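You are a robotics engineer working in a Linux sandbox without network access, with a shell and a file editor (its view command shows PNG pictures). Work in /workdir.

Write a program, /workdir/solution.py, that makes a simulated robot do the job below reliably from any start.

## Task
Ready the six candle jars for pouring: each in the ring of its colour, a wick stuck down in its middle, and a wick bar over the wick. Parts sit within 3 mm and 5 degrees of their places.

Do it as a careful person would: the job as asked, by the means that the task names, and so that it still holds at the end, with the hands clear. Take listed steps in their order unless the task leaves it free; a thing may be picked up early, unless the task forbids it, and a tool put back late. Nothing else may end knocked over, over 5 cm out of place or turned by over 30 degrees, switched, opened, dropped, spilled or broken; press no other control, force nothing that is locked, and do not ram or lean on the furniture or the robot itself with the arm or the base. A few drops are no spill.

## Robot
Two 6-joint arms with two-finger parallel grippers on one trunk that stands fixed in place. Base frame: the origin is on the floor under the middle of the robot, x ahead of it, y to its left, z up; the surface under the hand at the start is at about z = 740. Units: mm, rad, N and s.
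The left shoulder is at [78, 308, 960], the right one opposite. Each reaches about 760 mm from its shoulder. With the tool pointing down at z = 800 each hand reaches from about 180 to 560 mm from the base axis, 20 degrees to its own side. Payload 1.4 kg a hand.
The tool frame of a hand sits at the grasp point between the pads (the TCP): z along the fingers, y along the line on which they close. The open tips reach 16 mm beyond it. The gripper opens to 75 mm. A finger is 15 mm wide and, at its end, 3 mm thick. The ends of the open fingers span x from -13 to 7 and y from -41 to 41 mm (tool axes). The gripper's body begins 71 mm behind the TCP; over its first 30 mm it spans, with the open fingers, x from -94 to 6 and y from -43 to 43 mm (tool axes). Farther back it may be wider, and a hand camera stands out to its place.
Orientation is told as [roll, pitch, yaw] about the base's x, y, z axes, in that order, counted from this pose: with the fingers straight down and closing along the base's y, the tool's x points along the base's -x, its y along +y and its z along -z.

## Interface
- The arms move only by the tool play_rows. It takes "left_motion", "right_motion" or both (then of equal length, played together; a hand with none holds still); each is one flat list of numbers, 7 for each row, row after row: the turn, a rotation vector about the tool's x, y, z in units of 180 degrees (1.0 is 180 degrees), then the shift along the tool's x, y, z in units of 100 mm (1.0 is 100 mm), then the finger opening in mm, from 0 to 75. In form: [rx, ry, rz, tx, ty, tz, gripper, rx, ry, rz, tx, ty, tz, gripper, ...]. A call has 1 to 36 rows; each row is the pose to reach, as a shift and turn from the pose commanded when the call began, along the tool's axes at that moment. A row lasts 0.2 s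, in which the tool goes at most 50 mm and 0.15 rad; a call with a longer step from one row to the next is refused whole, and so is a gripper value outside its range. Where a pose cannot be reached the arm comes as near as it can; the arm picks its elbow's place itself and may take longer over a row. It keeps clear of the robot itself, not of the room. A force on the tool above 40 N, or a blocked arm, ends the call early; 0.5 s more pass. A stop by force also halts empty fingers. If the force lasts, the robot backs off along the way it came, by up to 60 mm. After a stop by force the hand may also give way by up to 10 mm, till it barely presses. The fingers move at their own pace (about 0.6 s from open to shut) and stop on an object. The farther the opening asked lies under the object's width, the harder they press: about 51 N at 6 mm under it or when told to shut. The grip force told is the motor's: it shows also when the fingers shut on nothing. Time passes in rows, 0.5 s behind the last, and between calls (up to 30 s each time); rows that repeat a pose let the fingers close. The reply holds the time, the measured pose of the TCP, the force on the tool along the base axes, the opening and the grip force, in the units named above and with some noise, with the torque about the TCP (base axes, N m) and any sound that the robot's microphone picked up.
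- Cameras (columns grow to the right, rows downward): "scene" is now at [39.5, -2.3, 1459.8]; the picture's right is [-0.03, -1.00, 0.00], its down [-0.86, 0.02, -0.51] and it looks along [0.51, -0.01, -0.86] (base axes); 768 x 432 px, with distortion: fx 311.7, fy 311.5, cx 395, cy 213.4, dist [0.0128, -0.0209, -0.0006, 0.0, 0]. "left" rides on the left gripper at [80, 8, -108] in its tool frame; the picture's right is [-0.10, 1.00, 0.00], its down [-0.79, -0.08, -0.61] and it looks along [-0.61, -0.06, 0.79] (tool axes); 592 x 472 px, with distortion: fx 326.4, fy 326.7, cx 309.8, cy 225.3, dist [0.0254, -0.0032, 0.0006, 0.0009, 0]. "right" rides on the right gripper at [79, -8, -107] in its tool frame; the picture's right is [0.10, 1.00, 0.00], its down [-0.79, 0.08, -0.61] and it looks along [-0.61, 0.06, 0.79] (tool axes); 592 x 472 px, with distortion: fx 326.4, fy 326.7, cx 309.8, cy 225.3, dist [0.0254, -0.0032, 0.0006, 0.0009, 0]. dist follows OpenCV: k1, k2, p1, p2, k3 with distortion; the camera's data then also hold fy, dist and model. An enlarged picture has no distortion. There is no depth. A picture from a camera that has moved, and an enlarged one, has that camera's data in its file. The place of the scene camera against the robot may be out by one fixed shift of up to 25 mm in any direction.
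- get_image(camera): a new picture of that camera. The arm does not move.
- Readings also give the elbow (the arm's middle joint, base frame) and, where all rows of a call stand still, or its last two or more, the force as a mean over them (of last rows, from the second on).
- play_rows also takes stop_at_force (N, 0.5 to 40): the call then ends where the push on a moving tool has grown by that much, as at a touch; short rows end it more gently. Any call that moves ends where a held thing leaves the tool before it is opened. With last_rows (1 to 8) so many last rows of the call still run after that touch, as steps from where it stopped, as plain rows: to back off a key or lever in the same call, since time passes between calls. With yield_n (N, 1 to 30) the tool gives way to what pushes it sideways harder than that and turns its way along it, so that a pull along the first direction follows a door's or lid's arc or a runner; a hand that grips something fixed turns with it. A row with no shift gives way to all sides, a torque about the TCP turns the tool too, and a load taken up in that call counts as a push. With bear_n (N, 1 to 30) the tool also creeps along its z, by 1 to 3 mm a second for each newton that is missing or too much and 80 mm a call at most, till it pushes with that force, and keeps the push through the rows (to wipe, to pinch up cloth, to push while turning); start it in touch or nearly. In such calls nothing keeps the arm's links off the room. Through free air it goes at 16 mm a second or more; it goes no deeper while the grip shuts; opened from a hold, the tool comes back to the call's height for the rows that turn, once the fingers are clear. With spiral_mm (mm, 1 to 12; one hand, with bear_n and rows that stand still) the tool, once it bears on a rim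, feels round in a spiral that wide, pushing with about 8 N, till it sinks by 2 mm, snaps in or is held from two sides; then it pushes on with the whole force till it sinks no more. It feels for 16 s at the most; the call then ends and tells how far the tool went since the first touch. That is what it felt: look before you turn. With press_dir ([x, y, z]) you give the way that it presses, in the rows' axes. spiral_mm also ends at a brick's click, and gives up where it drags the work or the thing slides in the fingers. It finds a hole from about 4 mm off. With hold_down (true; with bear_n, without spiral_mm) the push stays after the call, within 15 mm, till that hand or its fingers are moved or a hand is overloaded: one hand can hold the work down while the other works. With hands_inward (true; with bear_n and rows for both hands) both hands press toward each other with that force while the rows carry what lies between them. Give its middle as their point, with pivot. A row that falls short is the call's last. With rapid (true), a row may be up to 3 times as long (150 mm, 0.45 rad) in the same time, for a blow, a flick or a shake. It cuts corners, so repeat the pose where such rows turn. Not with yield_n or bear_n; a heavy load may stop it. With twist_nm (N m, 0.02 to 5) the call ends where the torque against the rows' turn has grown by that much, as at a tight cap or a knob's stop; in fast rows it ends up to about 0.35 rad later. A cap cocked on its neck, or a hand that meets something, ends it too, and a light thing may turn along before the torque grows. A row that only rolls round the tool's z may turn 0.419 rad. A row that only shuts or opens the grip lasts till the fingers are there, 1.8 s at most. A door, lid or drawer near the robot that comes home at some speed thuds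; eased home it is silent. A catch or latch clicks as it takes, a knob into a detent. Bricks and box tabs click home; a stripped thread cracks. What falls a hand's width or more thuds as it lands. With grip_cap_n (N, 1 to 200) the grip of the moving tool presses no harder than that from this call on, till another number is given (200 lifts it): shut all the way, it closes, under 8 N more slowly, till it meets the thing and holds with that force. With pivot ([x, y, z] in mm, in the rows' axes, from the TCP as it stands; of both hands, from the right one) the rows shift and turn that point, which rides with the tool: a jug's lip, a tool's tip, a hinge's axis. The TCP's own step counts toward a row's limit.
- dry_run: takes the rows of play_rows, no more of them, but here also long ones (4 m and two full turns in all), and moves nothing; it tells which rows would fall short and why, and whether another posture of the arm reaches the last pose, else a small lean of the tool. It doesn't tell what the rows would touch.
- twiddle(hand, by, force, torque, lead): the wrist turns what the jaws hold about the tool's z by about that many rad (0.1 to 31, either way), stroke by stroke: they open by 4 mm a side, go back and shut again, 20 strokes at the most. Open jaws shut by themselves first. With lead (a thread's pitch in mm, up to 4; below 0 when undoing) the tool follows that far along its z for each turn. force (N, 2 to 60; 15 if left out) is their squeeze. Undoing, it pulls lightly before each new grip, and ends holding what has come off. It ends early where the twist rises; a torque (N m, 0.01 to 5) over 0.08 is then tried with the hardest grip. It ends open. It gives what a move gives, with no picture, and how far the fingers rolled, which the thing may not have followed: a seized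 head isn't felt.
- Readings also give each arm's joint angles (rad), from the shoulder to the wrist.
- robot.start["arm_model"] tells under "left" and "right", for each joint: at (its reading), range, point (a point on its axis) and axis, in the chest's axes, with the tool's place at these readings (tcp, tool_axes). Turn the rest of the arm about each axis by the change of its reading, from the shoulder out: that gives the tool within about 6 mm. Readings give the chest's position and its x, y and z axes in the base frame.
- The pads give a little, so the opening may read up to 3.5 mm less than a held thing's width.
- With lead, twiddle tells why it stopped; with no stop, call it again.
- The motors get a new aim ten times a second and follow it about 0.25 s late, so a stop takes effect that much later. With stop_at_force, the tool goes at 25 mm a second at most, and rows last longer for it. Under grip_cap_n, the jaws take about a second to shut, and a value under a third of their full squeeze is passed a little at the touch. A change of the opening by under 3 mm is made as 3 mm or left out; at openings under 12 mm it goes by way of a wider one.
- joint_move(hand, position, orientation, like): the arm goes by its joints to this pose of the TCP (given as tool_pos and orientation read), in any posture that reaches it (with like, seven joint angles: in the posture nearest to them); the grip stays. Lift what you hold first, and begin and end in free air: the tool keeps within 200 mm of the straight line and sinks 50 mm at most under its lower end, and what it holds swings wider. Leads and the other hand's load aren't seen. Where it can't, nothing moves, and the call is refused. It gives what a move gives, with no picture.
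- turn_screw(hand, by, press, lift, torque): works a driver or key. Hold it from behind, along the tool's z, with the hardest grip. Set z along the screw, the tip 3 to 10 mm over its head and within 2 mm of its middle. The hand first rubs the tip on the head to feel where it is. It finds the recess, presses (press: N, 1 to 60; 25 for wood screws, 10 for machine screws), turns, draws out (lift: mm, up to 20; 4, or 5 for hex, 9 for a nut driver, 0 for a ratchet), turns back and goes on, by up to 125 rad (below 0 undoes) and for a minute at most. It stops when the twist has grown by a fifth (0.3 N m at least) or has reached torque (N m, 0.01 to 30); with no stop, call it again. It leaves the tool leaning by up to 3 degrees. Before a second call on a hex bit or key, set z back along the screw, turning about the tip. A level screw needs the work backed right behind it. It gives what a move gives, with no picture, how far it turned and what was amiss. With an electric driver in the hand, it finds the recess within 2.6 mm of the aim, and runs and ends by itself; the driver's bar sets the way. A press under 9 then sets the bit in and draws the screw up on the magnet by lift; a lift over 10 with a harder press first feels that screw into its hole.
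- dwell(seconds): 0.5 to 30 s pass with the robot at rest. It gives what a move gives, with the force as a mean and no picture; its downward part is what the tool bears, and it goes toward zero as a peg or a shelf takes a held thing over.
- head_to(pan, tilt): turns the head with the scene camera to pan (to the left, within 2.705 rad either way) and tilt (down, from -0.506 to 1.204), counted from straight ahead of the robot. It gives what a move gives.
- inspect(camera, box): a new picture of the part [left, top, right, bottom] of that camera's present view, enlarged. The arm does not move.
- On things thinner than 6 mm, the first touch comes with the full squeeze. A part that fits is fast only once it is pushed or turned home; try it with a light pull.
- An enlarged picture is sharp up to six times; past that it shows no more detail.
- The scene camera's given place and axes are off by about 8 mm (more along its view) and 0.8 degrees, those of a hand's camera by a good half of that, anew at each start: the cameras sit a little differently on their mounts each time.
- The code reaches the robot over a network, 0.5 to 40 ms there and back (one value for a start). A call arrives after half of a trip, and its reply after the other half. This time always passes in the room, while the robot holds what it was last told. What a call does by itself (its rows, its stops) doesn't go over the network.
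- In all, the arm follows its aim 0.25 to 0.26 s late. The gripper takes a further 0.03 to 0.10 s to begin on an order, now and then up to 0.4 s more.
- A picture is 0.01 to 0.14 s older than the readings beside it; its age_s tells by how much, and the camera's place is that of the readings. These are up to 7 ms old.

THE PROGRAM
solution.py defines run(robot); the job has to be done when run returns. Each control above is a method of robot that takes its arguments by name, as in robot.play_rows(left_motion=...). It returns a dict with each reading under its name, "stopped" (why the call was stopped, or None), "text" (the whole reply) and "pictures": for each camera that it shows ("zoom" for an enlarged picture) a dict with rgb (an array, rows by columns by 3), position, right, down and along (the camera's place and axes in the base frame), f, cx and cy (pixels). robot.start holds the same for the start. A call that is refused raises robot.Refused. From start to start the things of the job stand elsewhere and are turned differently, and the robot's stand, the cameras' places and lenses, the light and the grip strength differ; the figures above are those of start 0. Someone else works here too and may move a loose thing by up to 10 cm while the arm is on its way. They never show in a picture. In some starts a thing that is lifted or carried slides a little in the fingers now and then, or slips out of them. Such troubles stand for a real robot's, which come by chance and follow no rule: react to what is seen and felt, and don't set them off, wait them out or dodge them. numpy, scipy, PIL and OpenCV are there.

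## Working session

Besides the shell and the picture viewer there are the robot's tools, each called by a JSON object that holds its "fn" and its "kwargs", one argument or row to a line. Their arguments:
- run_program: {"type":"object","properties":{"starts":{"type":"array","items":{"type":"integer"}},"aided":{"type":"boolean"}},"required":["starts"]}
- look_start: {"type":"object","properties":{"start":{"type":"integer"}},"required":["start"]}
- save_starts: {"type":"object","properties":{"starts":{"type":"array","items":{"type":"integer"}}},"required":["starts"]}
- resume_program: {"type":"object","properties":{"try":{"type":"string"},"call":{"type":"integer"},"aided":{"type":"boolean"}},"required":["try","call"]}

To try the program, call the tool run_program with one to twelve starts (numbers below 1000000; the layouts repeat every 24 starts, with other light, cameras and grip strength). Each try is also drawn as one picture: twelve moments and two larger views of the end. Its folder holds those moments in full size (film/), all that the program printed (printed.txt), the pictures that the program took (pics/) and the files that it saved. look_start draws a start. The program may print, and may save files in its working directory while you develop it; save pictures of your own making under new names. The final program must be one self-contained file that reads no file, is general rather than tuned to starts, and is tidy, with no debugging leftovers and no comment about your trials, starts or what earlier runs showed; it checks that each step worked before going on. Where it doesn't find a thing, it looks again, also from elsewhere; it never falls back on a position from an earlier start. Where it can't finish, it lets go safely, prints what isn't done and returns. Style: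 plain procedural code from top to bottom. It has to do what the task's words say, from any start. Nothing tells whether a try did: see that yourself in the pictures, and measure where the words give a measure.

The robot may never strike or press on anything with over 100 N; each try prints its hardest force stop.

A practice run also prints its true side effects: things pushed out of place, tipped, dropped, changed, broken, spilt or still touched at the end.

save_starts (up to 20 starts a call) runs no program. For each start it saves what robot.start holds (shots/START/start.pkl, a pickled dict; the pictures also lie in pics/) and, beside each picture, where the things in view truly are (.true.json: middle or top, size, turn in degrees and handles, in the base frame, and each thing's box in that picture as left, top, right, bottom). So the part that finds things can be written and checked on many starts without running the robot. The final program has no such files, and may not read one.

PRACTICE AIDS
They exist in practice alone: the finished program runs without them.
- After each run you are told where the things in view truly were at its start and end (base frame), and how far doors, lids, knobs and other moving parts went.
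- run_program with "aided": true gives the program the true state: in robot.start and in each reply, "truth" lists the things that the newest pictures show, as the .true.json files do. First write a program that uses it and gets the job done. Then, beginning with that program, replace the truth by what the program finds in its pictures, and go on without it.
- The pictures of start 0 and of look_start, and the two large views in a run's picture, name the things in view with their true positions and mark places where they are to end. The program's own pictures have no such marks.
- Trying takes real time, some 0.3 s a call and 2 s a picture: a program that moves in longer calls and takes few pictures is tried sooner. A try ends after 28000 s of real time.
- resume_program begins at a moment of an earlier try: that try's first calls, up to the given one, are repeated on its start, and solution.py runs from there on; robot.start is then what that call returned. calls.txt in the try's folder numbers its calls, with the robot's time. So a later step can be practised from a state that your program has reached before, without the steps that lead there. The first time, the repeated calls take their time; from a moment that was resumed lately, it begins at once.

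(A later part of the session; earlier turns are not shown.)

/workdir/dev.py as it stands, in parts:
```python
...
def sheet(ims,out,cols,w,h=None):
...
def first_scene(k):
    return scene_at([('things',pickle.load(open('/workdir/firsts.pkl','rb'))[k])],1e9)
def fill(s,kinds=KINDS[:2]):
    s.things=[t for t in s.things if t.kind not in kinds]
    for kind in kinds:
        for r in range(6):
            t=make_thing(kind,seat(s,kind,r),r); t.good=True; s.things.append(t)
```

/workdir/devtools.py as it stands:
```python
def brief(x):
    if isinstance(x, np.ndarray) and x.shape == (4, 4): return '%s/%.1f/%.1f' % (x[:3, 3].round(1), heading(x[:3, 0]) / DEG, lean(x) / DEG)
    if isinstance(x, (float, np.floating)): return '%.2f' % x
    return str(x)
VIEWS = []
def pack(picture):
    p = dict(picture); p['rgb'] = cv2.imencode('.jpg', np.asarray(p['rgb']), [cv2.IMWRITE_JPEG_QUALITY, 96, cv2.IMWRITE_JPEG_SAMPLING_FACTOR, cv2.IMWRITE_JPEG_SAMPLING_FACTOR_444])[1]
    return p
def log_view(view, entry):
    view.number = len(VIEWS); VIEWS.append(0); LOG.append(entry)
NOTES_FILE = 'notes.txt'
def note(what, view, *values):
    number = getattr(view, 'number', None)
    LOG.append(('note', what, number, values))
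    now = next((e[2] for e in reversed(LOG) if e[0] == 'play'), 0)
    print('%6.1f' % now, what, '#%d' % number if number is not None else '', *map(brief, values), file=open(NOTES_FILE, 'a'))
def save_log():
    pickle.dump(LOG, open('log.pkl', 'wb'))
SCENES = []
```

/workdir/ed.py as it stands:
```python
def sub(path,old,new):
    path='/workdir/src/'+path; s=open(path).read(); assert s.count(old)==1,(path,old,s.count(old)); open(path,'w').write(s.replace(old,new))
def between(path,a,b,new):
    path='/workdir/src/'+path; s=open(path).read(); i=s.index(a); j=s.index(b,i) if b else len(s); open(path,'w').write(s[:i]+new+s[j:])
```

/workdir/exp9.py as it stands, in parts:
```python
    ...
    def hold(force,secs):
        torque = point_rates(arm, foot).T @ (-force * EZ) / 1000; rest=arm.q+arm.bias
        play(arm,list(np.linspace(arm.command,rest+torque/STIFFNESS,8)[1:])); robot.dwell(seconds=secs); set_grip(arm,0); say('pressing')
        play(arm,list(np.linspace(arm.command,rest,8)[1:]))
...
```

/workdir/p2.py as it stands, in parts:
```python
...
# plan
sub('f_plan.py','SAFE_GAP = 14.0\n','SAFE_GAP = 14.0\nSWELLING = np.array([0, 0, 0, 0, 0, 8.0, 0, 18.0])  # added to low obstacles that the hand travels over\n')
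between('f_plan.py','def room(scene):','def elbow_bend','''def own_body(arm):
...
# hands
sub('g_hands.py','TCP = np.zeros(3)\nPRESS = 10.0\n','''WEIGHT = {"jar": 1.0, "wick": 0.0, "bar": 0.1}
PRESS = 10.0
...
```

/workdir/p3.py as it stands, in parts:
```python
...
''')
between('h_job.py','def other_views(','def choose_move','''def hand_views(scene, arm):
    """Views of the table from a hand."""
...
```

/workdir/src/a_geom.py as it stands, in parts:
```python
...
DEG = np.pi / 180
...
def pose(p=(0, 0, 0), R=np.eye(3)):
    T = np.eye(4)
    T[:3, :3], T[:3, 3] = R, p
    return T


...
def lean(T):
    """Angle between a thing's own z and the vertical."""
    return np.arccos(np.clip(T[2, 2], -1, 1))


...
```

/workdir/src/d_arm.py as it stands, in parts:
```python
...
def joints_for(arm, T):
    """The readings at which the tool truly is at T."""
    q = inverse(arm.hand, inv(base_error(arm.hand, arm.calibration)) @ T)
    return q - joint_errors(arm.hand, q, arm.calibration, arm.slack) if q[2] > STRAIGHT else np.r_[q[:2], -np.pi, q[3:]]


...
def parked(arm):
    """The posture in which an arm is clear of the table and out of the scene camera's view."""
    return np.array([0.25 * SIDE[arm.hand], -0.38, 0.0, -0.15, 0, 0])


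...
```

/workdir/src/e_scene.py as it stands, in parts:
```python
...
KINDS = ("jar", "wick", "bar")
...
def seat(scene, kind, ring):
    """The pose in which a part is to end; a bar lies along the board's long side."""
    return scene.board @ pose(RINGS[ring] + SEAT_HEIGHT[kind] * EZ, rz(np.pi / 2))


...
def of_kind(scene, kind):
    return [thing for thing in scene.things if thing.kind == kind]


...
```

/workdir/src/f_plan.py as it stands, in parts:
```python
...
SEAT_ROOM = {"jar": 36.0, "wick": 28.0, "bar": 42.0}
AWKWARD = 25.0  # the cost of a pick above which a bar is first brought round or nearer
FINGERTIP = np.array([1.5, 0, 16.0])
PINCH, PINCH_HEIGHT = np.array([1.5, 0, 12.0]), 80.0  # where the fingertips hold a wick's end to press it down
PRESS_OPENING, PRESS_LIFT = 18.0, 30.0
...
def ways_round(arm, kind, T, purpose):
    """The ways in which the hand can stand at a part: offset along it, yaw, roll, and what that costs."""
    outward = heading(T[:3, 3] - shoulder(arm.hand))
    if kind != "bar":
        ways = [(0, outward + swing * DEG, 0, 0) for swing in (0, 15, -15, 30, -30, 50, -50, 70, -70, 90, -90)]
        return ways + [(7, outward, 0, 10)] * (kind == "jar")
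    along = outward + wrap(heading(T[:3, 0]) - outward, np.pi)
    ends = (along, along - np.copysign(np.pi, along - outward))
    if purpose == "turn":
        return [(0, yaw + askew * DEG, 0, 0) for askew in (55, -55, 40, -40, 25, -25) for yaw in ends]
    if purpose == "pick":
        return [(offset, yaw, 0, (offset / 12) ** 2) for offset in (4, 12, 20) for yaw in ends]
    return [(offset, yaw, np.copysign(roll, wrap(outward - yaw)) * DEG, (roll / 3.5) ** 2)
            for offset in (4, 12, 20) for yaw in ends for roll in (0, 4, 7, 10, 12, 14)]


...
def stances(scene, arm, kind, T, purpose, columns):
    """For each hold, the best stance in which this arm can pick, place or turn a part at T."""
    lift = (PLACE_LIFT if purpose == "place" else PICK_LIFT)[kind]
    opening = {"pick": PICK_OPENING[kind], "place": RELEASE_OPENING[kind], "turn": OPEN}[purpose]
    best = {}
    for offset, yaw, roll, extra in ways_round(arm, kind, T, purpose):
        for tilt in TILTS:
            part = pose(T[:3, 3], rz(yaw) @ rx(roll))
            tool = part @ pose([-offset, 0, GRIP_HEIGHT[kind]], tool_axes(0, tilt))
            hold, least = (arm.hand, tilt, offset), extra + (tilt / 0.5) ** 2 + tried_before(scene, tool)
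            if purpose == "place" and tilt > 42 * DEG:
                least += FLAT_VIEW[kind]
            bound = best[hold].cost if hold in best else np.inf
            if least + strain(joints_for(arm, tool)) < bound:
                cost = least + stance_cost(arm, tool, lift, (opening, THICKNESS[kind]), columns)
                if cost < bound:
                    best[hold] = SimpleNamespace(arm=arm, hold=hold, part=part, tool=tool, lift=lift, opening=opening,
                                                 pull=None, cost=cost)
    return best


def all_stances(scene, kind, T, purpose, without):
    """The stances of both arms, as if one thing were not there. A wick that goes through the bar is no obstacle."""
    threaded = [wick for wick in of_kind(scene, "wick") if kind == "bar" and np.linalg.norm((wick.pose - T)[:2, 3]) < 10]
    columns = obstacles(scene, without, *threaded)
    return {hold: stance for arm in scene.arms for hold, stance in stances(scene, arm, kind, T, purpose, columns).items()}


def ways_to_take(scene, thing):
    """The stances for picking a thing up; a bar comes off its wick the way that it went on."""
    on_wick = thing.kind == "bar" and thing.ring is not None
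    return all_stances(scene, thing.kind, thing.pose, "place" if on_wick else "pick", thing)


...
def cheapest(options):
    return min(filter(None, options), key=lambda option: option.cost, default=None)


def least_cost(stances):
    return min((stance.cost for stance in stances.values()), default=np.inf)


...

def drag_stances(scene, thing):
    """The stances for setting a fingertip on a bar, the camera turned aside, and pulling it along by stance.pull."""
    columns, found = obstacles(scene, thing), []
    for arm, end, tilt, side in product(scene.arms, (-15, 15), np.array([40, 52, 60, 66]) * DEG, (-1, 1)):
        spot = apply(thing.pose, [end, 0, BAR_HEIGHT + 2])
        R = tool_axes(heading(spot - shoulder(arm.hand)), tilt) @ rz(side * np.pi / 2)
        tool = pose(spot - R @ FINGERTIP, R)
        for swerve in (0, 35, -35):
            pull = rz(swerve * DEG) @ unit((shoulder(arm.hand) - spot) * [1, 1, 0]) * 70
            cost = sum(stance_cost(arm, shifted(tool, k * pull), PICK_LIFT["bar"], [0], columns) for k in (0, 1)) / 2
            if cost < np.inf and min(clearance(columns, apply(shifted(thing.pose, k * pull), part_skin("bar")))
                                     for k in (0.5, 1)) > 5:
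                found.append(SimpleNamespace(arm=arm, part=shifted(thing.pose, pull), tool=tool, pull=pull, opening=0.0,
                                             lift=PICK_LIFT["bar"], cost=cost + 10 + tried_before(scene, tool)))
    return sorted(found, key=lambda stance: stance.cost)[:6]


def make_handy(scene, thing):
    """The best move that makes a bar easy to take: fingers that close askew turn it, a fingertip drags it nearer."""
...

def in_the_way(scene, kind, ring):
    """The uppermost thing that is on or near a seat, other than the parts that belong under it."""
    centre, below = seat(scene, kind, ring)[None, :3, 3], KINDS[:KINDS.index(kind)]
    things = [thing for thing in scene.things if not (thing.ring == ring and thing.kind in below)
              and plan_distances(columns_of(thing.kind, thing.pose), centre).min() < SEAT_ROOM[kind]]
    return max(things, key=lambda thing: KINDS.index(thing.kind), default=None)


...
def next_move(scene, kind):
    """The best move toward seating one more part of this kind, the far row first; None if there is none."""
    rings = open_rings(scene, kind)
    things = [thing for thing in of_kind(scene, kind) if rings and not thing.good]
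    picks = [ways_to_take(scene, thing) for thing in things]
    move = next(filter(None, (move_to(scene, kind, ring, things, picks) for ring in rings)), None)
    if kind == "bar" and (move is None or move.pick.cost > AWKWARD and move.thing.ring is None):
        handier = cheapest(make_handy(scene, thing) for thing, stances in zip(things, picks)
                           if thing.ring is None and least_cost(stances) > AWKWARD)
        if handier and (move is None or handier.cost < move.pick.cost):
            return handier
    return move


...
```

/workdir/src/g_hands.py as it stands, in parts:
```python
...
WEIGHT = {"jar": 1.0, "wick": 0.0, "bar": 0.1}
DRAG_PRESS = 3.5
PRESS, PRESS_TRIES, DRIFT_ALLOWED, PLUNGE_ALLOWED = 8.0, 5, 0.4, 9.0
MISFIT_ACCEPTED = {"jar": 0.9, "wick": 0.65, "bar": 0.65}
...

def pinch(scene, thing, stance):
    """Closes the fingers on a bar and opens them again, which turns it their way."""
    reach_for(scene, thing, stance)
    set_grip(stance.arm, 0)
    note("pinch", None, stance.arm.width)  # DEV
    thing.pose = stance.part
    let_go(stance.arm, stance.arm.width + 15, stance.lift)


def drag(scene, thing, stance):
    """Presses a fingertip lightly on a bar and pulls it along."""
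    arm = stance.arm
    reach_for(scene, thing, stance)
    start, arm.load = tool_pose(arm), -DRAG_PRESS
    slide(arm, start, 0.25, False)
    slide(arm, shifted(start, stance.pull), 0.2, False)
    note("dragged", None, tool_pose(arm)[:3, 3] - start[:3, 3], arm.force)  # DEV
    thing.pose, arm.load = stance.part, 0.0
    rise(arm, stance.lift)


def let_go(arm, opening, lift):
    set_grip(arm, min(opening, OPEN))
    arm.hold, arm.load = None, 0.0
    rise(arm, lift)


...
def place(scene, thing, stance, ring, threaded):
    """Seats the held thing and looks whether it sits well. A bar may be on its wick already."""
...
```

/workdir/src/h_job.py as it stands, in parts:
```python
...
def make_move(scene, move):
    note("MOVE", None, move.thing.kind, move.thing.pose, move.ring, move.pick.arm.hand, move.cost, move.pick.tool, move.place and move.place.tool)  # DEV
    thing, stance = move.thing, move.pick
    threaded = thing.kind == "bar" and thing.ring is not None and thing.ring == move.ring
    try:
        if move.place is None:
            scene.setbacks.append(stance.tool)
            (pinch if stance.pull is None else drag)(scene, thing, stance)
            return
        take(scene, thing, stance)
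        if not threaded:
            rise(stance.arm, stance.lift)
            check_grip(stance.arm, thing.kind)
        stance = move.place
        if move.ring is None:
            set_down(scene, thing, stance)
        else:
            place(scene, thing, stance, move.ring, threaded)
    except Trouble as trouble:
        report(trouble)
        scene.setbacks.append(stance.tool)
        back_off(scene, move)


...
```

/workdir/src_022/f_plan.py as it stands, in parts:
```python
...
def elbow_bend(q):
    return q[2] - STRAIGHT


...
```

```bash
cd /workdir && python3 - <<'EOF'
from ed import *
sub('f_plan.py','''        return [(0, yaw + askew * DEG, 0, 0) for askew in (55, -55, 40, -40, 25, -25) for yaw in ends]
    if purpose == "pick":
        return [(offset, yaw, 0, (offset / 12) ** 2) for offset in (4, 12, 20) for yaw in ends]''',
'''        return [(offset, yaw + askew * DEG, 0, (offset / 12) ** 2) for askew in (55, -55, 40, -40, 25, -25)
                for offset in (0, 14, 28, 40) if offset + abs(askew) < 70 for yaw in ends]
    if purpose == "pick":
        return [(offset, yaw, 0, (offset / 12) ** 2) for offset in (4, 12, 20, 30, 40) for yaw in ends]''')
between('f_plan.py','def drag_stances(','def in_the_way(','''def turn_handy(scene, thing):
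    """The best way to make a bar easy to take by closing the fingers on it askew, which turns it."""
    options = []
    for stance in sorted(all_stances(scene, "bar", thing.pose, "turn", thing).values(), key=lambda way: way.cost)[:8]:
        then = least_cost(all_stances(scene, "bar", stance.part, "pick", thing))
        options.append(SimpleNamespace(thing=thing, pick=stance, place=None, ring=None, cost=stance.cost + min(then, 200)))
    return cheapest(options)


''')
sub('f_plan.py','make_handy(scene, thing) for','turn_handy(scene, thing) for')
sub('f_plan.py','''opening=opening,
                                                 pull=None, cost=cost)''','''opening=opening,
                                                 cost=cost)''')
sub('f_plan.py','FINGERTIP = np.array([1.5, 0, 16.0])\n','')
sub('f_plan.py','first brought round or nearer','first turned')
between('g_hands.py','def drag(','def let_go(','')
sub('g_hands.py','DRAG_PRESS = 3.5\n','')
sub('h_job.py','(pinch if stance.pull is None else drag)(scene','pinch(scene')
EOF
cat > t60.py <<'EOF'
from dev import *
from multiprocessing import Pool
def plan(k):
    s=first_scene(k); out=[]; t0=time.process_time()
    if not FULL: fill(s)
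    for n in range(40):
        m=next(filter(None,(next_move(s,kk) for kk in KINDS)),None)
        if m is None: break
        t=m.thing; arm=m.pick.arm; arm.q=parked(arm); arm.grip=m.pick.opening
        tl=round(m.pick.hold[1]/DEG); bend=elbow_bend(joints_for(arm,m.pick.tool))/DEG
        if m.place is None: out.append('TURN:%d/t%do%db%d'%(m.pick.cost,tl,m.pick.hold[2],bend)); t.pose=m.pick.part; s.setbacks.append(m.pick.tool); continue
        roll=lean(m.place.part)/DEG
        if m.ring is None: out.append('%s-%s:%d/t%do%db%d'%(t.kind[0],arm.hand[0],m.pick.cost,tl,m.pick.hold[2],bend))
        else: out.append('%s%s%s:%d+%d%s'%(t.kind[0],m.ring,arm.hand[0],m.pick.cost,m.place.cost,'r%d'%round(roll) if roll>1 else ''))
        if m.ring is None: t.pose=m.place.part
        else: t.pose,t.ring,t.good=seat(s,t.kind,m.ring),m.ring,True
    return '%d %.0fs %d %s'%(k,time.process_time()-t0,sum(bool(t.good) for t in s.things),' '.join(out))
FULL='full' in sys.argv
ks=[int(a) for a in sys.argv[1:] if a.isdigit()] or range(24)
with Pool(2) as p:
    for line in p.imap(plan,ks): print(line)
EOF
time python3 t60.py
```

```text
0 9s 18 b0r:2+10r7 b1r:1+6r4 b2r:1+5r4 b3r:3+3 b-r:3/t51o4b40 b4r:0+2 TURN:6/t46o0b41 b5r:17+5
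1 11s 17 b-r:0/t15o4b40 b0l:2+6r4 b1r:2+9r7 b2r:2+6r4 b3r:12+4 TURN:1/t33o0b40 b4r:7+2
2 20s 18 b-r:0/t5o4b54 b0l:0+5r4 b-r:0/t15o4b48 b1l:2+6r4 b2r:2+11r7 b3r:3+19r10 b4r:9+4 b-r:8/t51o4b31 b5r:0+2
3 9s 18 b-r:0/t5o4b55 b0l:2+6r4 b1r:2+10r7 b2r:1+7r4 b3r:2+3 b4r:0+2 b5r:1+2
4 22s 18 b-r:0/t5o4b50 b0l:2+37r14 b1r:2+25r14 b2r:1+19r12 b3r:2+5r4 b-r:12/t51o30b30 b4r:0+3 TURN:5/t51o14b46 b-r:10/t51o4b41 b5r:0+2
5 13s 18 b-r:0/t5o4b60 b0l:0+6r4 b1r:2+18r10 b2r:2+8r4 b3r:6+7r4 b-r:5/t51o12b35 b4l:0+1 TURN:2/t40o0b42 b5r:8+4
6 9s 18 b-r:0/t5o4b51 b0l:2+33r14 b1r:2+27r14 b2r:2+21r12 b3r:2+5r4 b4r:3+4 b5r:3+4
7 15s 18 b0r:2+9r7 b1r:1+6r4 b2r:3+5r4 b-r:8/t51o12b28 b3r:0+2 TURN:3/t46o0b42 b4r:5+9 b-r:27/t51o40b26 b5r:0+3
8 27s 18 b-r:0/t5o4b54 b0l:1+5r4 b-r:0/t15o4b51 b1l:2+7r4 b2r:2+11r7 b3r:3+19r10 TURN:5/t46o14b51 b4r:12+4 TURN:6/t51o14b32 b-r:12/t51o12b30 b5r:0+2
9 15s 18 b-r:0/t15o4b51 b0l:0+6r4 b-r:0/t25o4b56 b1l:3+6r4 b2r:2+11r7 b3r:3+19r10 b4r:6+3 b5r:1+2
10 6s 18 b0r:2+15r10 b1r:2+7r4 b2r:1+6r4 b3r:1+2 b4r:17+5 b-r:9/t51o20b28 b5r:0+2
11 4s 18 b0r:2+9r7 b1r:1+6r4 b2r:1+5r4 b3r:1+2 b4r:10+5 TURN:1/t40o0b41 b5r:8+5
12 15s 18 b-r:1/t15o4b38 b0l:1+5r4 b-r:1/t15o4b37 b1l:2+6r4 b2r:2+10r7 b3r:3+19r10 b4r:4+4 b5r:13+9
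13 19s 18 b-r:0/t15o4b54 b0l:0+5r4 b-r:0/t25o4b54 b1l:2+6r4 b2r:2+10r7 b3r:3+20r10 b4r:2+3 TURN:14/t51o28b33 b-r:19/t51o30b34 b5l:1+2
14 9s 17 b-r:0/t15o4b51 b0l:2+6r4 b1r:2+10r7 b2r:1+6r4 b3r:2+3 b4r:1+2
15 7s 18 b0r:2+15r10 b1r:2+7r4 b2r:1+5r4 b3r:1+2 b4r:6+9 b-r:10/t51o20b27 b5r:0+2
16 18s 18 b-r:0/t5o4b40 b0l:1+5r4 b1r:2+10r7 b2r:1+7r4 b3r:3+3 b4r:3+5 TURN:9/t51o28b35 b-r:15/t51o12b21 b5r:0+2
17 19s 18 b-r:0/t5o4b63 b0l:2+6r4 b1r:2+10r7 b2r:2+6r4 b3r:2+4r4 TURN:3/t46o0b48 b4r:8+3 TURN:5/t51o14b38 b-r:11/t51o4b32 b5r:0+2
18 21s 18 b-r:0/t5o4b45 b0l:1+6r4 b1r:2+16r10 b2r:2+6r4 b3r:2+5r4 b4r:9+8 TURN:31/t56o28b25 TURN:14/t40o40b49 b-r:6/t51o20b57 b5r:0+1
19 16s 18 b-r:0/t5o4b64 b0l:2+7r4 b1r:2+9r7 b2r:1+5r4 b3r:2+3 b4r:3+4 b-r:15/t51o30b26 b5r:0+2
20 15s 18 b0r:2+9r7 b1r:1+6r4 b2r:0+5r4 b3r:0+2 TURN:11/t51o28b41 b-r:17/t51o20b40 b4r:0+2 TURN:39/t56o40b20 b-r:45/t56o40b20 b5r:0+2
21 15s 18 b-r:0/t5o4b42 b0l:2+6r4 b1r:2+10r7 b2r:1+6r4 b3r:2+3 b4r:1+3 TURN:5/t51o14b59 b5r:17+9
22 12s 17 b-r:0/t5o4b41 b0l:0+6r4 b1r:2+17r10 b2r:2+7r4 b3r:5+5r4 b4r:9+4
23 12s 18 b-r:0/t5o4b47 b0l:2+6r4 b1r:2+11r7 b2r:2+7r4 b3r:2+3 b4r:1+2 b5r:1+2
real	2m52.569s
user	5m39.966s
sys	0m0.276s
```

```bash
cd /workdir && cat > t61.py <<'EOF'
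from dev import *
ims=[]
for k in (1,14,22,20):
    im=cv2.imread(glob.glob(f'shots/{k}/pics/*scene.png')[0]); ims.append((im[60:330,230:640],str(k)))
sheet(ims,'v/a.png',2,700,460)
for k,at in ((1,(696,-97)),(14,(684,-143)),(22,(666,-19)),(13,(670,-64)),(18,(653,-114))):
    s=first_scene(k); b=min(of_kind(s,'bar'),key=lambda t:np.linalg.norm(t.pose[:2,3]-at))
    def rep(w):
        m=turn_handy(s,b); print(k,w,'pick %.0f'%least_cost(ways_to_take(s,b)),'turn',m and '%.0f/%.0f %s t%.0f o%d'%(m.pick.cost,m.cost,m.pick.hold[0],m.pick.hold[1]/DEG,m.pick.hold[2]))
    rep('start'); s.things=of_kind(s,'bar'); rep('bars only'); s.things=[b]; rep('alone'); fill(s,('jar',)); rep('jars'); fill(s); rep('wicks')
EOF
python3 t61.py
```

```text
1 start pick inf turn None
1 bars only pick inf turn None
1 alone pick inf turn None
1 jars pick inf turn None
1 wicks pick inf turn None
14 start pick 19 turn None
14 bars only pick 19 turn None
14 alone pick 19 turn None
14 jars pick inf turn None
14 wicks pick inf turn None
22 start pick inf turn None
22 bars only pick inf turn None
22 alone pick inf turn None
22 jars pick inf turn None
22 wicks pick inf turn None
13 start pick inf turn 22/39 right t51 o28
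13 bars only pick inf turn 22/39 right t51 o28
13 alone pick inf turn 14/28 right t51 o28
13 jars pick inf turn 14/28 right t51 o28
13 wicks pick inf turn 14/28 right t51 o28
18 start pick inf turn 15/26 right t46 o14
18 bars only pick inf turn 15/26 right t46 o14
18 alone pick inf turn 15/26 right t46 o14
18 jars pick inf turn 32/63 right t56 o28
18 wicks pick inf turn 32/63 right t56 o28
```

View /workdir/v/a.png

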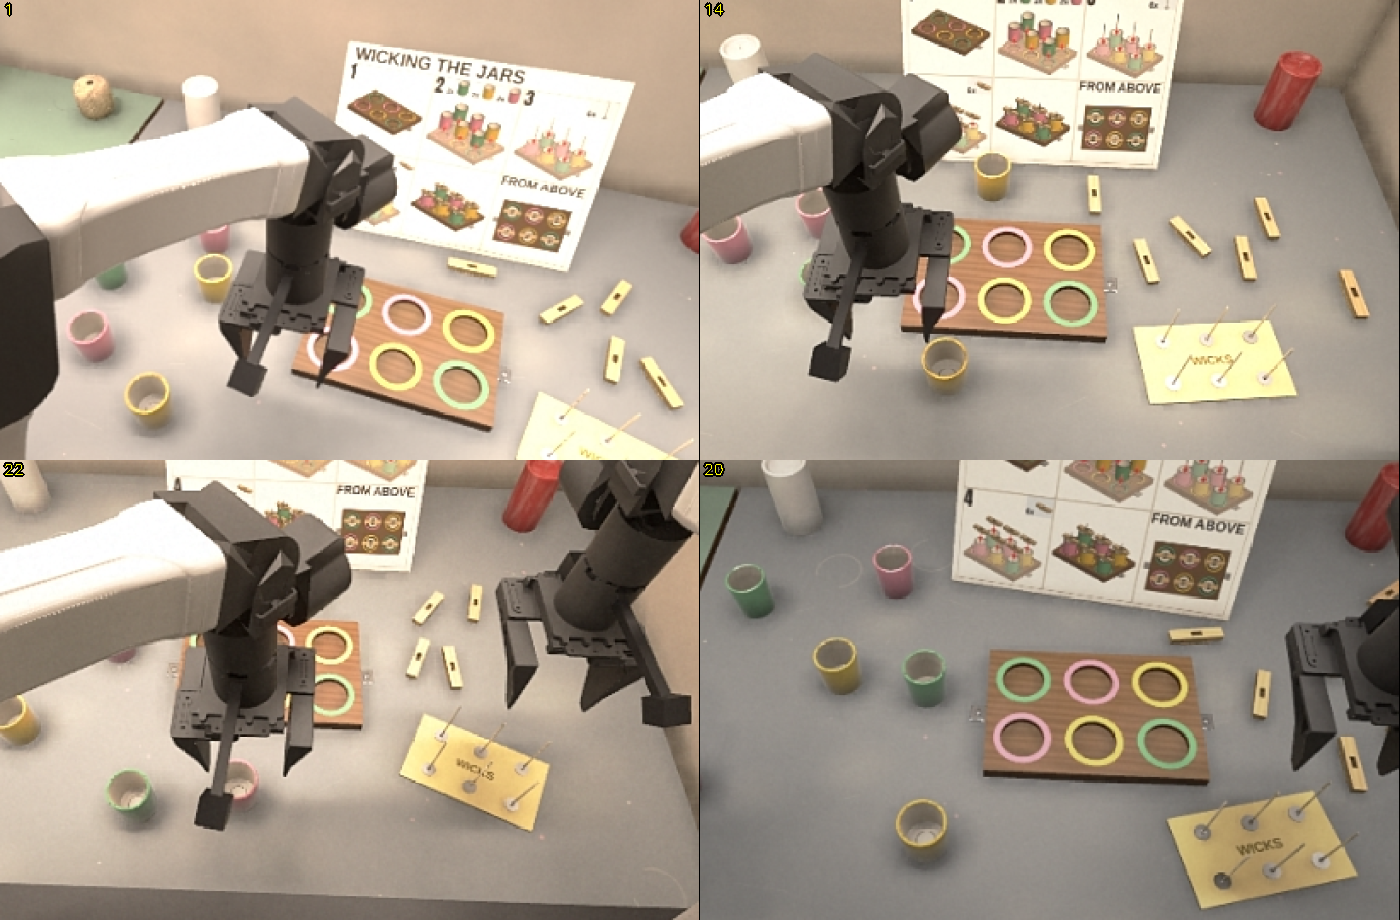

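```bash
cd /workdir && ls && wc -l src/*.py && cat src/a_geom.py src/b_shapes.py
```

```text
_resume.py
acc.py
an1.py
an2.py
an3.py
base.py
build.py
dev.py
devrun.py
devtools.py
ed.py
exp1.py
exp10.py
exp11.py
exp12.py
exp13.py
exp14.py
exp15.py
exp16.py
exp16h.py
exp17.py
exp17h.py
exp18.py
exp19.py
exp19h.py
exp2.py
exp20.py
exp21.py
exp22.py
exp22a.py
exp23.py
exp3.py
exp4.py
exp5.py
exp6.py
exp7.py
exp8.py
exp9.py
firsts.pkl
kin.py
lint.py
mont.py
p1.py
p2.py
p3.py
pics
rows048.pkl
runs
shots
solution.py
src
src_019
src_020
src_022
src_046
start0
state.py
summ.py
t0.py
t1.py
t10.py
t11.py
t12.py
t13.py
t14.py
t15.py
t16.py
t17.py
t18.py
t19.py
t2.py
t20.py
t21.py
t22.py
t23.py
t24.py
t25.py
t26.py
t27.py
t28.py
t29.py
t3.py
t30.py
t31.py
t32.py
t33.py
t34.py
t35.py
t36.py
t37.py
t38.py
t39.py
t4.py
t40.py
t41.py
t42.py
t43.py
t44.py
t45.py
t46.py
t47.py
t48.py
t49.py
t5.py
t50.py
t51.py
t52.py
t53.py
t54.py
t55.py
t56.py
t57.py
t58.py
t59.py
t6.py
t60.py
t61.py
t7.py
t8.py
t9.py
tools.py
v
  168 src/a_geom.py
  166 src/b_shapes.py
  172 src/c_vision.py
  294 src/d_arm.py
  401 src/e_scene.py
  259 src/f_plan.py
  340 src/g_hands.py
  162 src/h_job.py
 1962 total
"""Ready six candle jars: jars into their rings, wicks into the jars, bars over the wicks.

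Units are mm, rad and N. A pose is a 4 x 4 matrix. The world is the robot's base frame, tied to
the ring board: both arms and the scene camera are calibrated against its rings.
"""
from collections import Counter
from functools import lru_cache
from itertools import combinations, product
from types import SimpleNamespace

import cv2
import numpy as np
from scipy.optimize import least_squares
from scipy.spatial import ConvexHull
from scipy.spatial.transform import Rotation

# ---------------------------------------------------------------- geometry

DEG = np.pi / 180
EZ = np.array([0.0, 0.0, 1.0])


def rx(a):
    c, s = np.cos(a), np.sin(a)
    return np.array([[1, 0, 0], [0, c, -s], [0, s, c]])


def ry(a):
    c, s = np.cos(a), np.sin(a)
    return np.array([[c, 0, s], [0, 1, 0], [-s, 0, c]])


def rz(a):
    c, s = np.cos(a), np.sin(a)
    return np.array([[c, -s, 0], [s, c, 0], [0, 0, 1]])


def rot(vector):
    return cv2.Rodrigues(np.asarray(vector, float))[0]


def rotvec(R):
    return Rotation.from_matrix(R).as_rotvec()


def pose(p=(0, 0, 0), R=np.eye(3)):
    T = np.eye(4)
    T[:3, :3], T[:3, 3] = R, p
    return T


def inv(T):
    return pose(-T[:3, :3].T @ T[:3, 3], T[:3, :3].T)


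def apply(T, points):
    return np.asarray(points) @ T[:3, :3].T + T[:3, 3]


def nudged(T, step):
    """T shifted by step[:3] and turned about its own origin by step[3:], both in outer axes."""
    return pose(T[:3, 3] + step[:3], rot(step[3:]) @ T[:3, :3])


def shifted(T, shift):
    return pose(T[:3, 3] + shift, T[:3, :3])


def step_to(A, B):
    """The step for which nudged(A, step) is B."""
    return np.r_[B[:3, 3] - A[:3, 3], rotvec(B[:3, :3] @ A[:3, :3].T)]


def unit(v):
    return v / (np.linalg.norm(v, axis=-1, keepdims=True) + 1e-12)


def wrap(angle, period=2 * np.pi):
    return (angle + period / 2) % period - period / 2


def heading(v):
    return np.arctan2(v[1], v[0])


def lean(T):
    """Angle between a thing's own z and the vertical."""
    return np.arccos(np.clip(T[2, 2], -1, 1))


def upright(T):
    return pose(T[:3, 3], rz(heading(T[:3, 0])))


# ---------------------------------------------------------------- the arm's kinematics
# Joints: yaw, shoulder, elbow, wrist pitch, wrist swing, roll. With all at 0 the tool points down.

SIDE = {"left": 1, "right": -1}
DOWN = np.diag([-1.0, 1.0, -1.0])
UPPER_ARM, FOREARM, WRIST = 264.0, np.array([245.0, 0, 60]), 74.0
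TO_TCP = np.array([-44, 0, -166.3])
STRAIGHT = -np.arctan2(FOREARM[0], FOREARM[2])
Q_MIN = np.array([-2.5, -1.5, STRAIGHT + 0.12, -3.05, -1.48, -2.01])
Q_MAX = np.array([2.5, 2.0, 1.42, -0.07, 1.48, 2.01])


def shoulder(hand):
    return np.array([60.0, 300.0 * SIDE[hand], 960.0])


def chain(hand, q):
    """The tool's pose, and a point on and the direction of each joint's axis."""
    R0 = rz(q[0])
    R1 = R0 @ ry(q[1])
    R2 = R1 @ ry(q[2])
    R3 = R2 @ ry(q[3])
    R4 = R3 @ rx(q[4])
    R5 = R4 @ rz(q[5])
    points = np.cumsum([shoulder(hand), 20 * R0[:, 0], UPPER_ARM * R1[:, 2], R2 @ FOREARM,
                        -WRIST * R3[:, 2], np.zeros(3)], axis=0)
    axes = np.array([EZ, R0[:, 1], R0[:, 1], R0[:, 1], R3[:, 0], R4[:, 2]])
    return pose(points[5] + R5 @ TO_TCP, R5 @ DOWN), points, axes


def forward(hand, q):
    return chain(hand, q)[0]


def inverse(hand, T):
    """Joint angles for a tool pose; out of reach, the elbow comes out straight."""
    R = T[:3, :3] @ DOWN
    w = T[:3, 3] - R @ TO_TCP - shoulder(hand)
    yaw = heading(w)
    M = rz(-yaw) @ R
    pitch = np.arctan2(M[0, 2], M[2, 2])
    r = np.hypot(w[0], w[1]) - 20 + WRIST * np.sin(pitch)
    z = w[2] + WRIST * np.cos(pitch)
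    fore = np.linalg.norm(FOREARM)
    bend = np.arccos(np.clip((r * r + z * z - UPPER_ARM ** 2 - fore ** 2) / (2 * UPPER_ARM * fore), -1, 1))
    lift = np.arctan2(r, z) - np.arctan2(fore * np.sin(bend), UPPER_ARM + fore * np.cos(bend))
    elbow = bend + STRAIGHT
    return np.array([yaw, lift, elbow, pitch - lift - elbow, -np.arcsin(np.clip(M[1, 2], -1, 1)),
                     np.arctan2(M[1, 0], M[1, 1])])


def elbow_bend(q):
    return q[..., 2] - STRAIGHT


def within_limits(q, margin=0.0):
    return bool(np.all(q > Q_MIN + margin) and np.all(q < Q_MAX - margin))


def tool_axes(yaw, tilt, roll=0.0):
    """Fingers tilted from straight down toward the heading yaw, the camera on the low side."""
    return rz(yaw) @ rx(roll) @ ry(-tilt) @ DOWN


def gravity_torque(hand, q):
    """What the arm's own weight loads each joint with, in N m."""
    T, points, axes = chain(hand, q)
    centres = np.vstack([(points[1:4] + points[2:5]) / 2, points[4], apply(T, [-40, 0, -100])])
    mass = np.array([1.47, 0.98, 0.47, 0.4, 0.6])
    carried = np.arange(1, 6) >= np.arange(6)[:, None]
    lever = ((centres - points[:, None]) * (mass * carried)[..., None]).sum(1)
    return -9.81e-3 * (axes[:, 0] * lever[:, 1] - axes[:, 1] * lever[:, 0])


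# ---------------------------------------------------------------- shapes
# A part's origin is the middle of its underside, the board's and the card's the middle of its top.

TABLE = 740.0
BOARD_HALF, BOARD_TOP = np.array([95.0, 140.0]), 760.0
CARD_HALF, CARD_TOP = np.array([95.0, 55.0]), 745.0
RINGS = np.array([[x, y, 0] for x in (46.0, -46.0) for y in (92.0, 0.0, -92.0)])
RING_OUTER, POCKET_RADIUS, POCKET_DEPTH = 37.0, 29.0, 8.0
JAR_RADIUS, JAR_BORE, JAR_HEIGHT, JAR_FLOOR = 28.0, 25.0, 60.0, 6.0
TAB_RADIUS, TAB_HEIGHT, WICK_RADIUS, WICK_HEIGHT = 10.0, 1.9, 1.4, 88.0
BAR_HALF, BAR_HEIGHT, BOSS_HALF, BOSS_HEIGHT = np.array([38.0, 8.5]), 14.0, np.array([22.0, 8.5]), 4.0
SLOT_HALF = np.array([8.0, 3.5])
JAR_FLANK, JAR_FOOT = (26.9, 27.8), 26.0


def circle(radius, z, count):
    a = (np.arange(count) + 0.5) * 2 * np.pi / count
    return np.c_[radius * np.cos(a), radius * np.sin(a), np.full(count, z)]


def prism(radius, low, high, count=16):
    return np.vstack([circle(radius, low, count), circle(radius, high, count)])


def block(half, low, high):
    return np.array([[x * half[0], y * half[1], z] for x in (-1, 1) for y in (-1, 1) for z in (low, high)])


# The corners of each shape's convex pieces.
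PIECES = {
    "jar": [prism(JAR_RADIUS, 0, JAR_HEIGHT, 24)],
    "wick": [prism(TAB_RADIUS, 0, TAB_HEIGHT, 12), prism(WICK_RADIUS, 0, WICK_HEIGHT, 4)],
    "bar": [block(BAR_HALF, BOSS_HEIGHT, BAR_HEIGHT), block(BOSS_HALF, 0, BOSS_HEIGHT)],
}


def hand_pieces(hand, width):
    """Both fingers, the gripper's body, its motor, the camera's stalk and the camera, in tool axes."""
    profile = [(6, 16, 2.5), (-3, 15, 2.5), (6, 0, 5), (-18, 0, 5), (6, -64, 26), (-60, -44, 12), (-80, -64, 12)]
    fingers = [np.array([[x, side * (width / 2 + t), z] for x, z, thick in profile for t in (0, thick)])
               for side in (-1, 1)]
    y = 8 * SIDE[hand]
    camera = np.array([[x, y + t, z] for x, z in ((100, -124), (86, -106), (66, -120), (84, -138)) for t in (-14, 14)])
    return fingers + [block((50, 43), -95, -58) + [-44, 0, 0], prism(30, -190, -93, 8) + [-44, 0, 0],
                      block((45, 10), -132, -116) + [30, y, 0], camera]


def skin(pieces, spacing):
    """Points all over the faces of convex pieces."""
    points = []
    for corners in pieces:
        for a, b, c in corners[ConvexHull(corners).simplices]:
            count = int(max(np.linalg.norm([b - a, c - a, c - b], axis=1)) / spacing) + 1
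            i, j = np.triu_indices(count + 1)
            points.append(a + np.outer(count - j, b - a) / count + np.outer(i, c - a) / count)
    points = np.vstack(list(pieces) + points)
    return points[np.unique(np.round(points / spacing), axis=0, return_index=True)[1]]


@lru_cache(None)
def part_skin(kind):
    return skin(PIECES[kind], 5.0)


@lru_cache(None)
def hand_skin(hand, width):
    """Points on the fingers, and on the rest of the hand."""
    pieces = hand_pieces(hand, width)
    return skin(pieces[:2], 4.0), skin(pieces[2:], 6.0)


def round_edge(radius, z, up, outward, eye, count):
    """Points and tangents of the circle between a flat face (up: +-1) and a round one (outward: +-1)."""
    points, radial = circle(radius, z, count), circle(1, 0, count)
    view = unit(eye - points)
    seen = (up * view[:, 2] > 0.03) | ((outward > 0) & ((radial * view).sum(1) > 0.1))
    return points[seen], np.cross(EZ, radial)[seen]


def straight_edge(a, b, spacing=3.0):
    count = max(3, int(np.linalg.norm(b - a) / spacing))
    return a + np.outer((np.arange(count) + 1) / (count + 1), b - a), np.tile(unit(b - a), (count, 1))


def flanks(radii, low, high, eye, spacing=3.0):
    """The two lines along which a round body stands out against its background."""
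    spread = np.arccos(min(1.0, radii[1] / np.hypot(eye[0], eye[1])))
    sides = [rz(heading(eye) + side * spread)[:, 0] for side in (-1, 1)]
    return [straight_edge(radii[0] * side + low * EZ, radii[1] * side + high * EZ, spacing) for side in sides]


def block_edges(half, low, high, eye, top_only=False):
    corners = block(half, low, high)
    facing = [[eye[k] < corners[0, k] - 3, eye[k] > corners[7, k] + 3] for k in range(3)]
    edges = []
    for i in range(8):
        bits = (i >> 2, i >> 1 & 1, i & 1)
        for k in range(3):
            if not bits[k] and any(facing[m][bits[m]] for m in range(3) if m != k):
                if not top_only or (bits[2] and facing[2][1]):
                    edges.append(straight_edge(corners[i], corners[i + (4 >> k)], min(3.0, half[0] / 3)))
    return edges


def outline(kind, eye):
    """Points and tangents of the edges that a shape shows to an eye, all in the shape's own axes."""
    if kind == "jar":
        edges = [round_edge(JAR_RADIUS, JAR_HEIGHT, 1, 1, eye, 48), round_edge(JAR_BORE, JAR_HEIGHT, 1, -1, eye, 48),
                 round_edge(JAR_FOOT, 0, -1, 1, eye, 36)] + flanks(JAR_FLANK, 0, JAR_HEIGHT, eye)
    elif kind == "wick":
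        edges = [round_edge(TAB_RADIUS, TAB_HEIGHT, 1, 1, eye, 32), round_edge(TAB_RADIUS, 0, -1, 1, eye, 24)]
        edges += flanks((WICK_RADIUS, WICK_RADIUS), 10, WICK_HEIGHT - 2, eye)
    elif kind == "wick end":
        edges = flanks((WICK_RADIUS, WICK_RADIUS), WICK_HEIGHT - 22, WICK_HEIGHT - 2, eye, 1.5)
    elif kind == "bar":
        edges = block_edges(BAR_HALF, BOSS_HEIGHT, BAR_HEIGHT, eye) + block_edges(SLOT_HALF, 0, BAR_HEIGHT, eye, True)
    elif kind == "card":
        edges = block_edges(CARD_HALF, TABLE - CARD_TOP, 0, eye, True)
    elif kind == "ring":
        edges = [round_edge(RING_OUTER, 0, 1, -1, eye, 48), round_edge(POCKET_RADIUS, 0, 1, -1, eye, 48)]
    else:
        rings = [(middle, outline("ring", eye - middle)) for middle in RINGS]
        edges = [(points[::2] + middle, tangents[::2]) for middle, (points, tangents) in rings]
    return np.vstack([e[0] for e in edges]), np.vstack([e[1] for e in edges])


# Obstacles are upright columns. Their footprint is what lies within thickness of the line that runs
# round a rectangle at the distance radius: a box, a disc or a ring.

def column(T, top, half=(0, 0), thickness=0.0, radius=0.0):
    return [T[0, 3], T[1, 3], heading(T[:3, 0]), half[0], half[1], thickness, radius, top]


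def plan_distances(columns, points):
    """Seen from above, how far each point (across) is from each column (down)."""
    x, y, yaw, half_x, half_y, thickness, radius, _ = np.array(columns).T[..., None]
    dx, dy, c, s = points[:, 0] - x, points[:, 1] - y, np.cos(yaw), np.sin(yaw)
    u, v = np.maximum(np.abs(c * dx + s * dy) - half_x, 0), np.maximum(np.abs(c * dy - s * dx) - half_y, 0)
    return np.maximum(np.abs(np.sqrt(u * u + v * v) - radius) - thickness, 0)


def clearance(columns, points, enough=20.0):
    """The least distance of these points from the columns, up to enough."""
    columns, centre = np.array(columns), points.mean(0)
    spread = np.linalg.norm(points[:, :2] - centre[:2], axis=1).max()
    near = plan_distances(columns, centre[None])[:, 0] < spread + enough
    near &= columns[:, -1] > points[:, 2].min() - enough
    if not near.any():
        return enough
    columns = columns[near]
    points = points[points[:, 2] < columns[:, -1].max() + enough]
    above = np.maximum(points[:, 2] - columns[:, -1:], 0)
    return min(enough, np.sqrt(np.min(plan_distances(columns, points) ** 2 + above ** 2)))


def columns_of(kind, T):
    """A part as obstacles."""
    z = T[2, 3]
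    if kind == "jar" and lean(T) < 5 * DEG:
        return [column(T, z + JAR_HEIGHT, thickness=(JAR_RADIUS - JAR_BORE) / 2, radius=(JAR_RADIUS + JAR_BORE) / 2)]
    if kind == "wick" and lean(T) < 5 * DEG:
        return [column(T, z + TAB_HEIGHT, thickness=TAB_RADIUS), column(T, z + WICK_HEIGHT, thickness=WICK_RADIUS)]
    corners = apply(T, np.vstack(PIECES[kind]))
    centre, size, turn = cv2.minAreaRect(corners[:, :2].astype(np.float32))
    return [column(pose([*centre, 0], rz(turn * DEG)), corners[:, 2].max(), np.array(size) / 2)]
```

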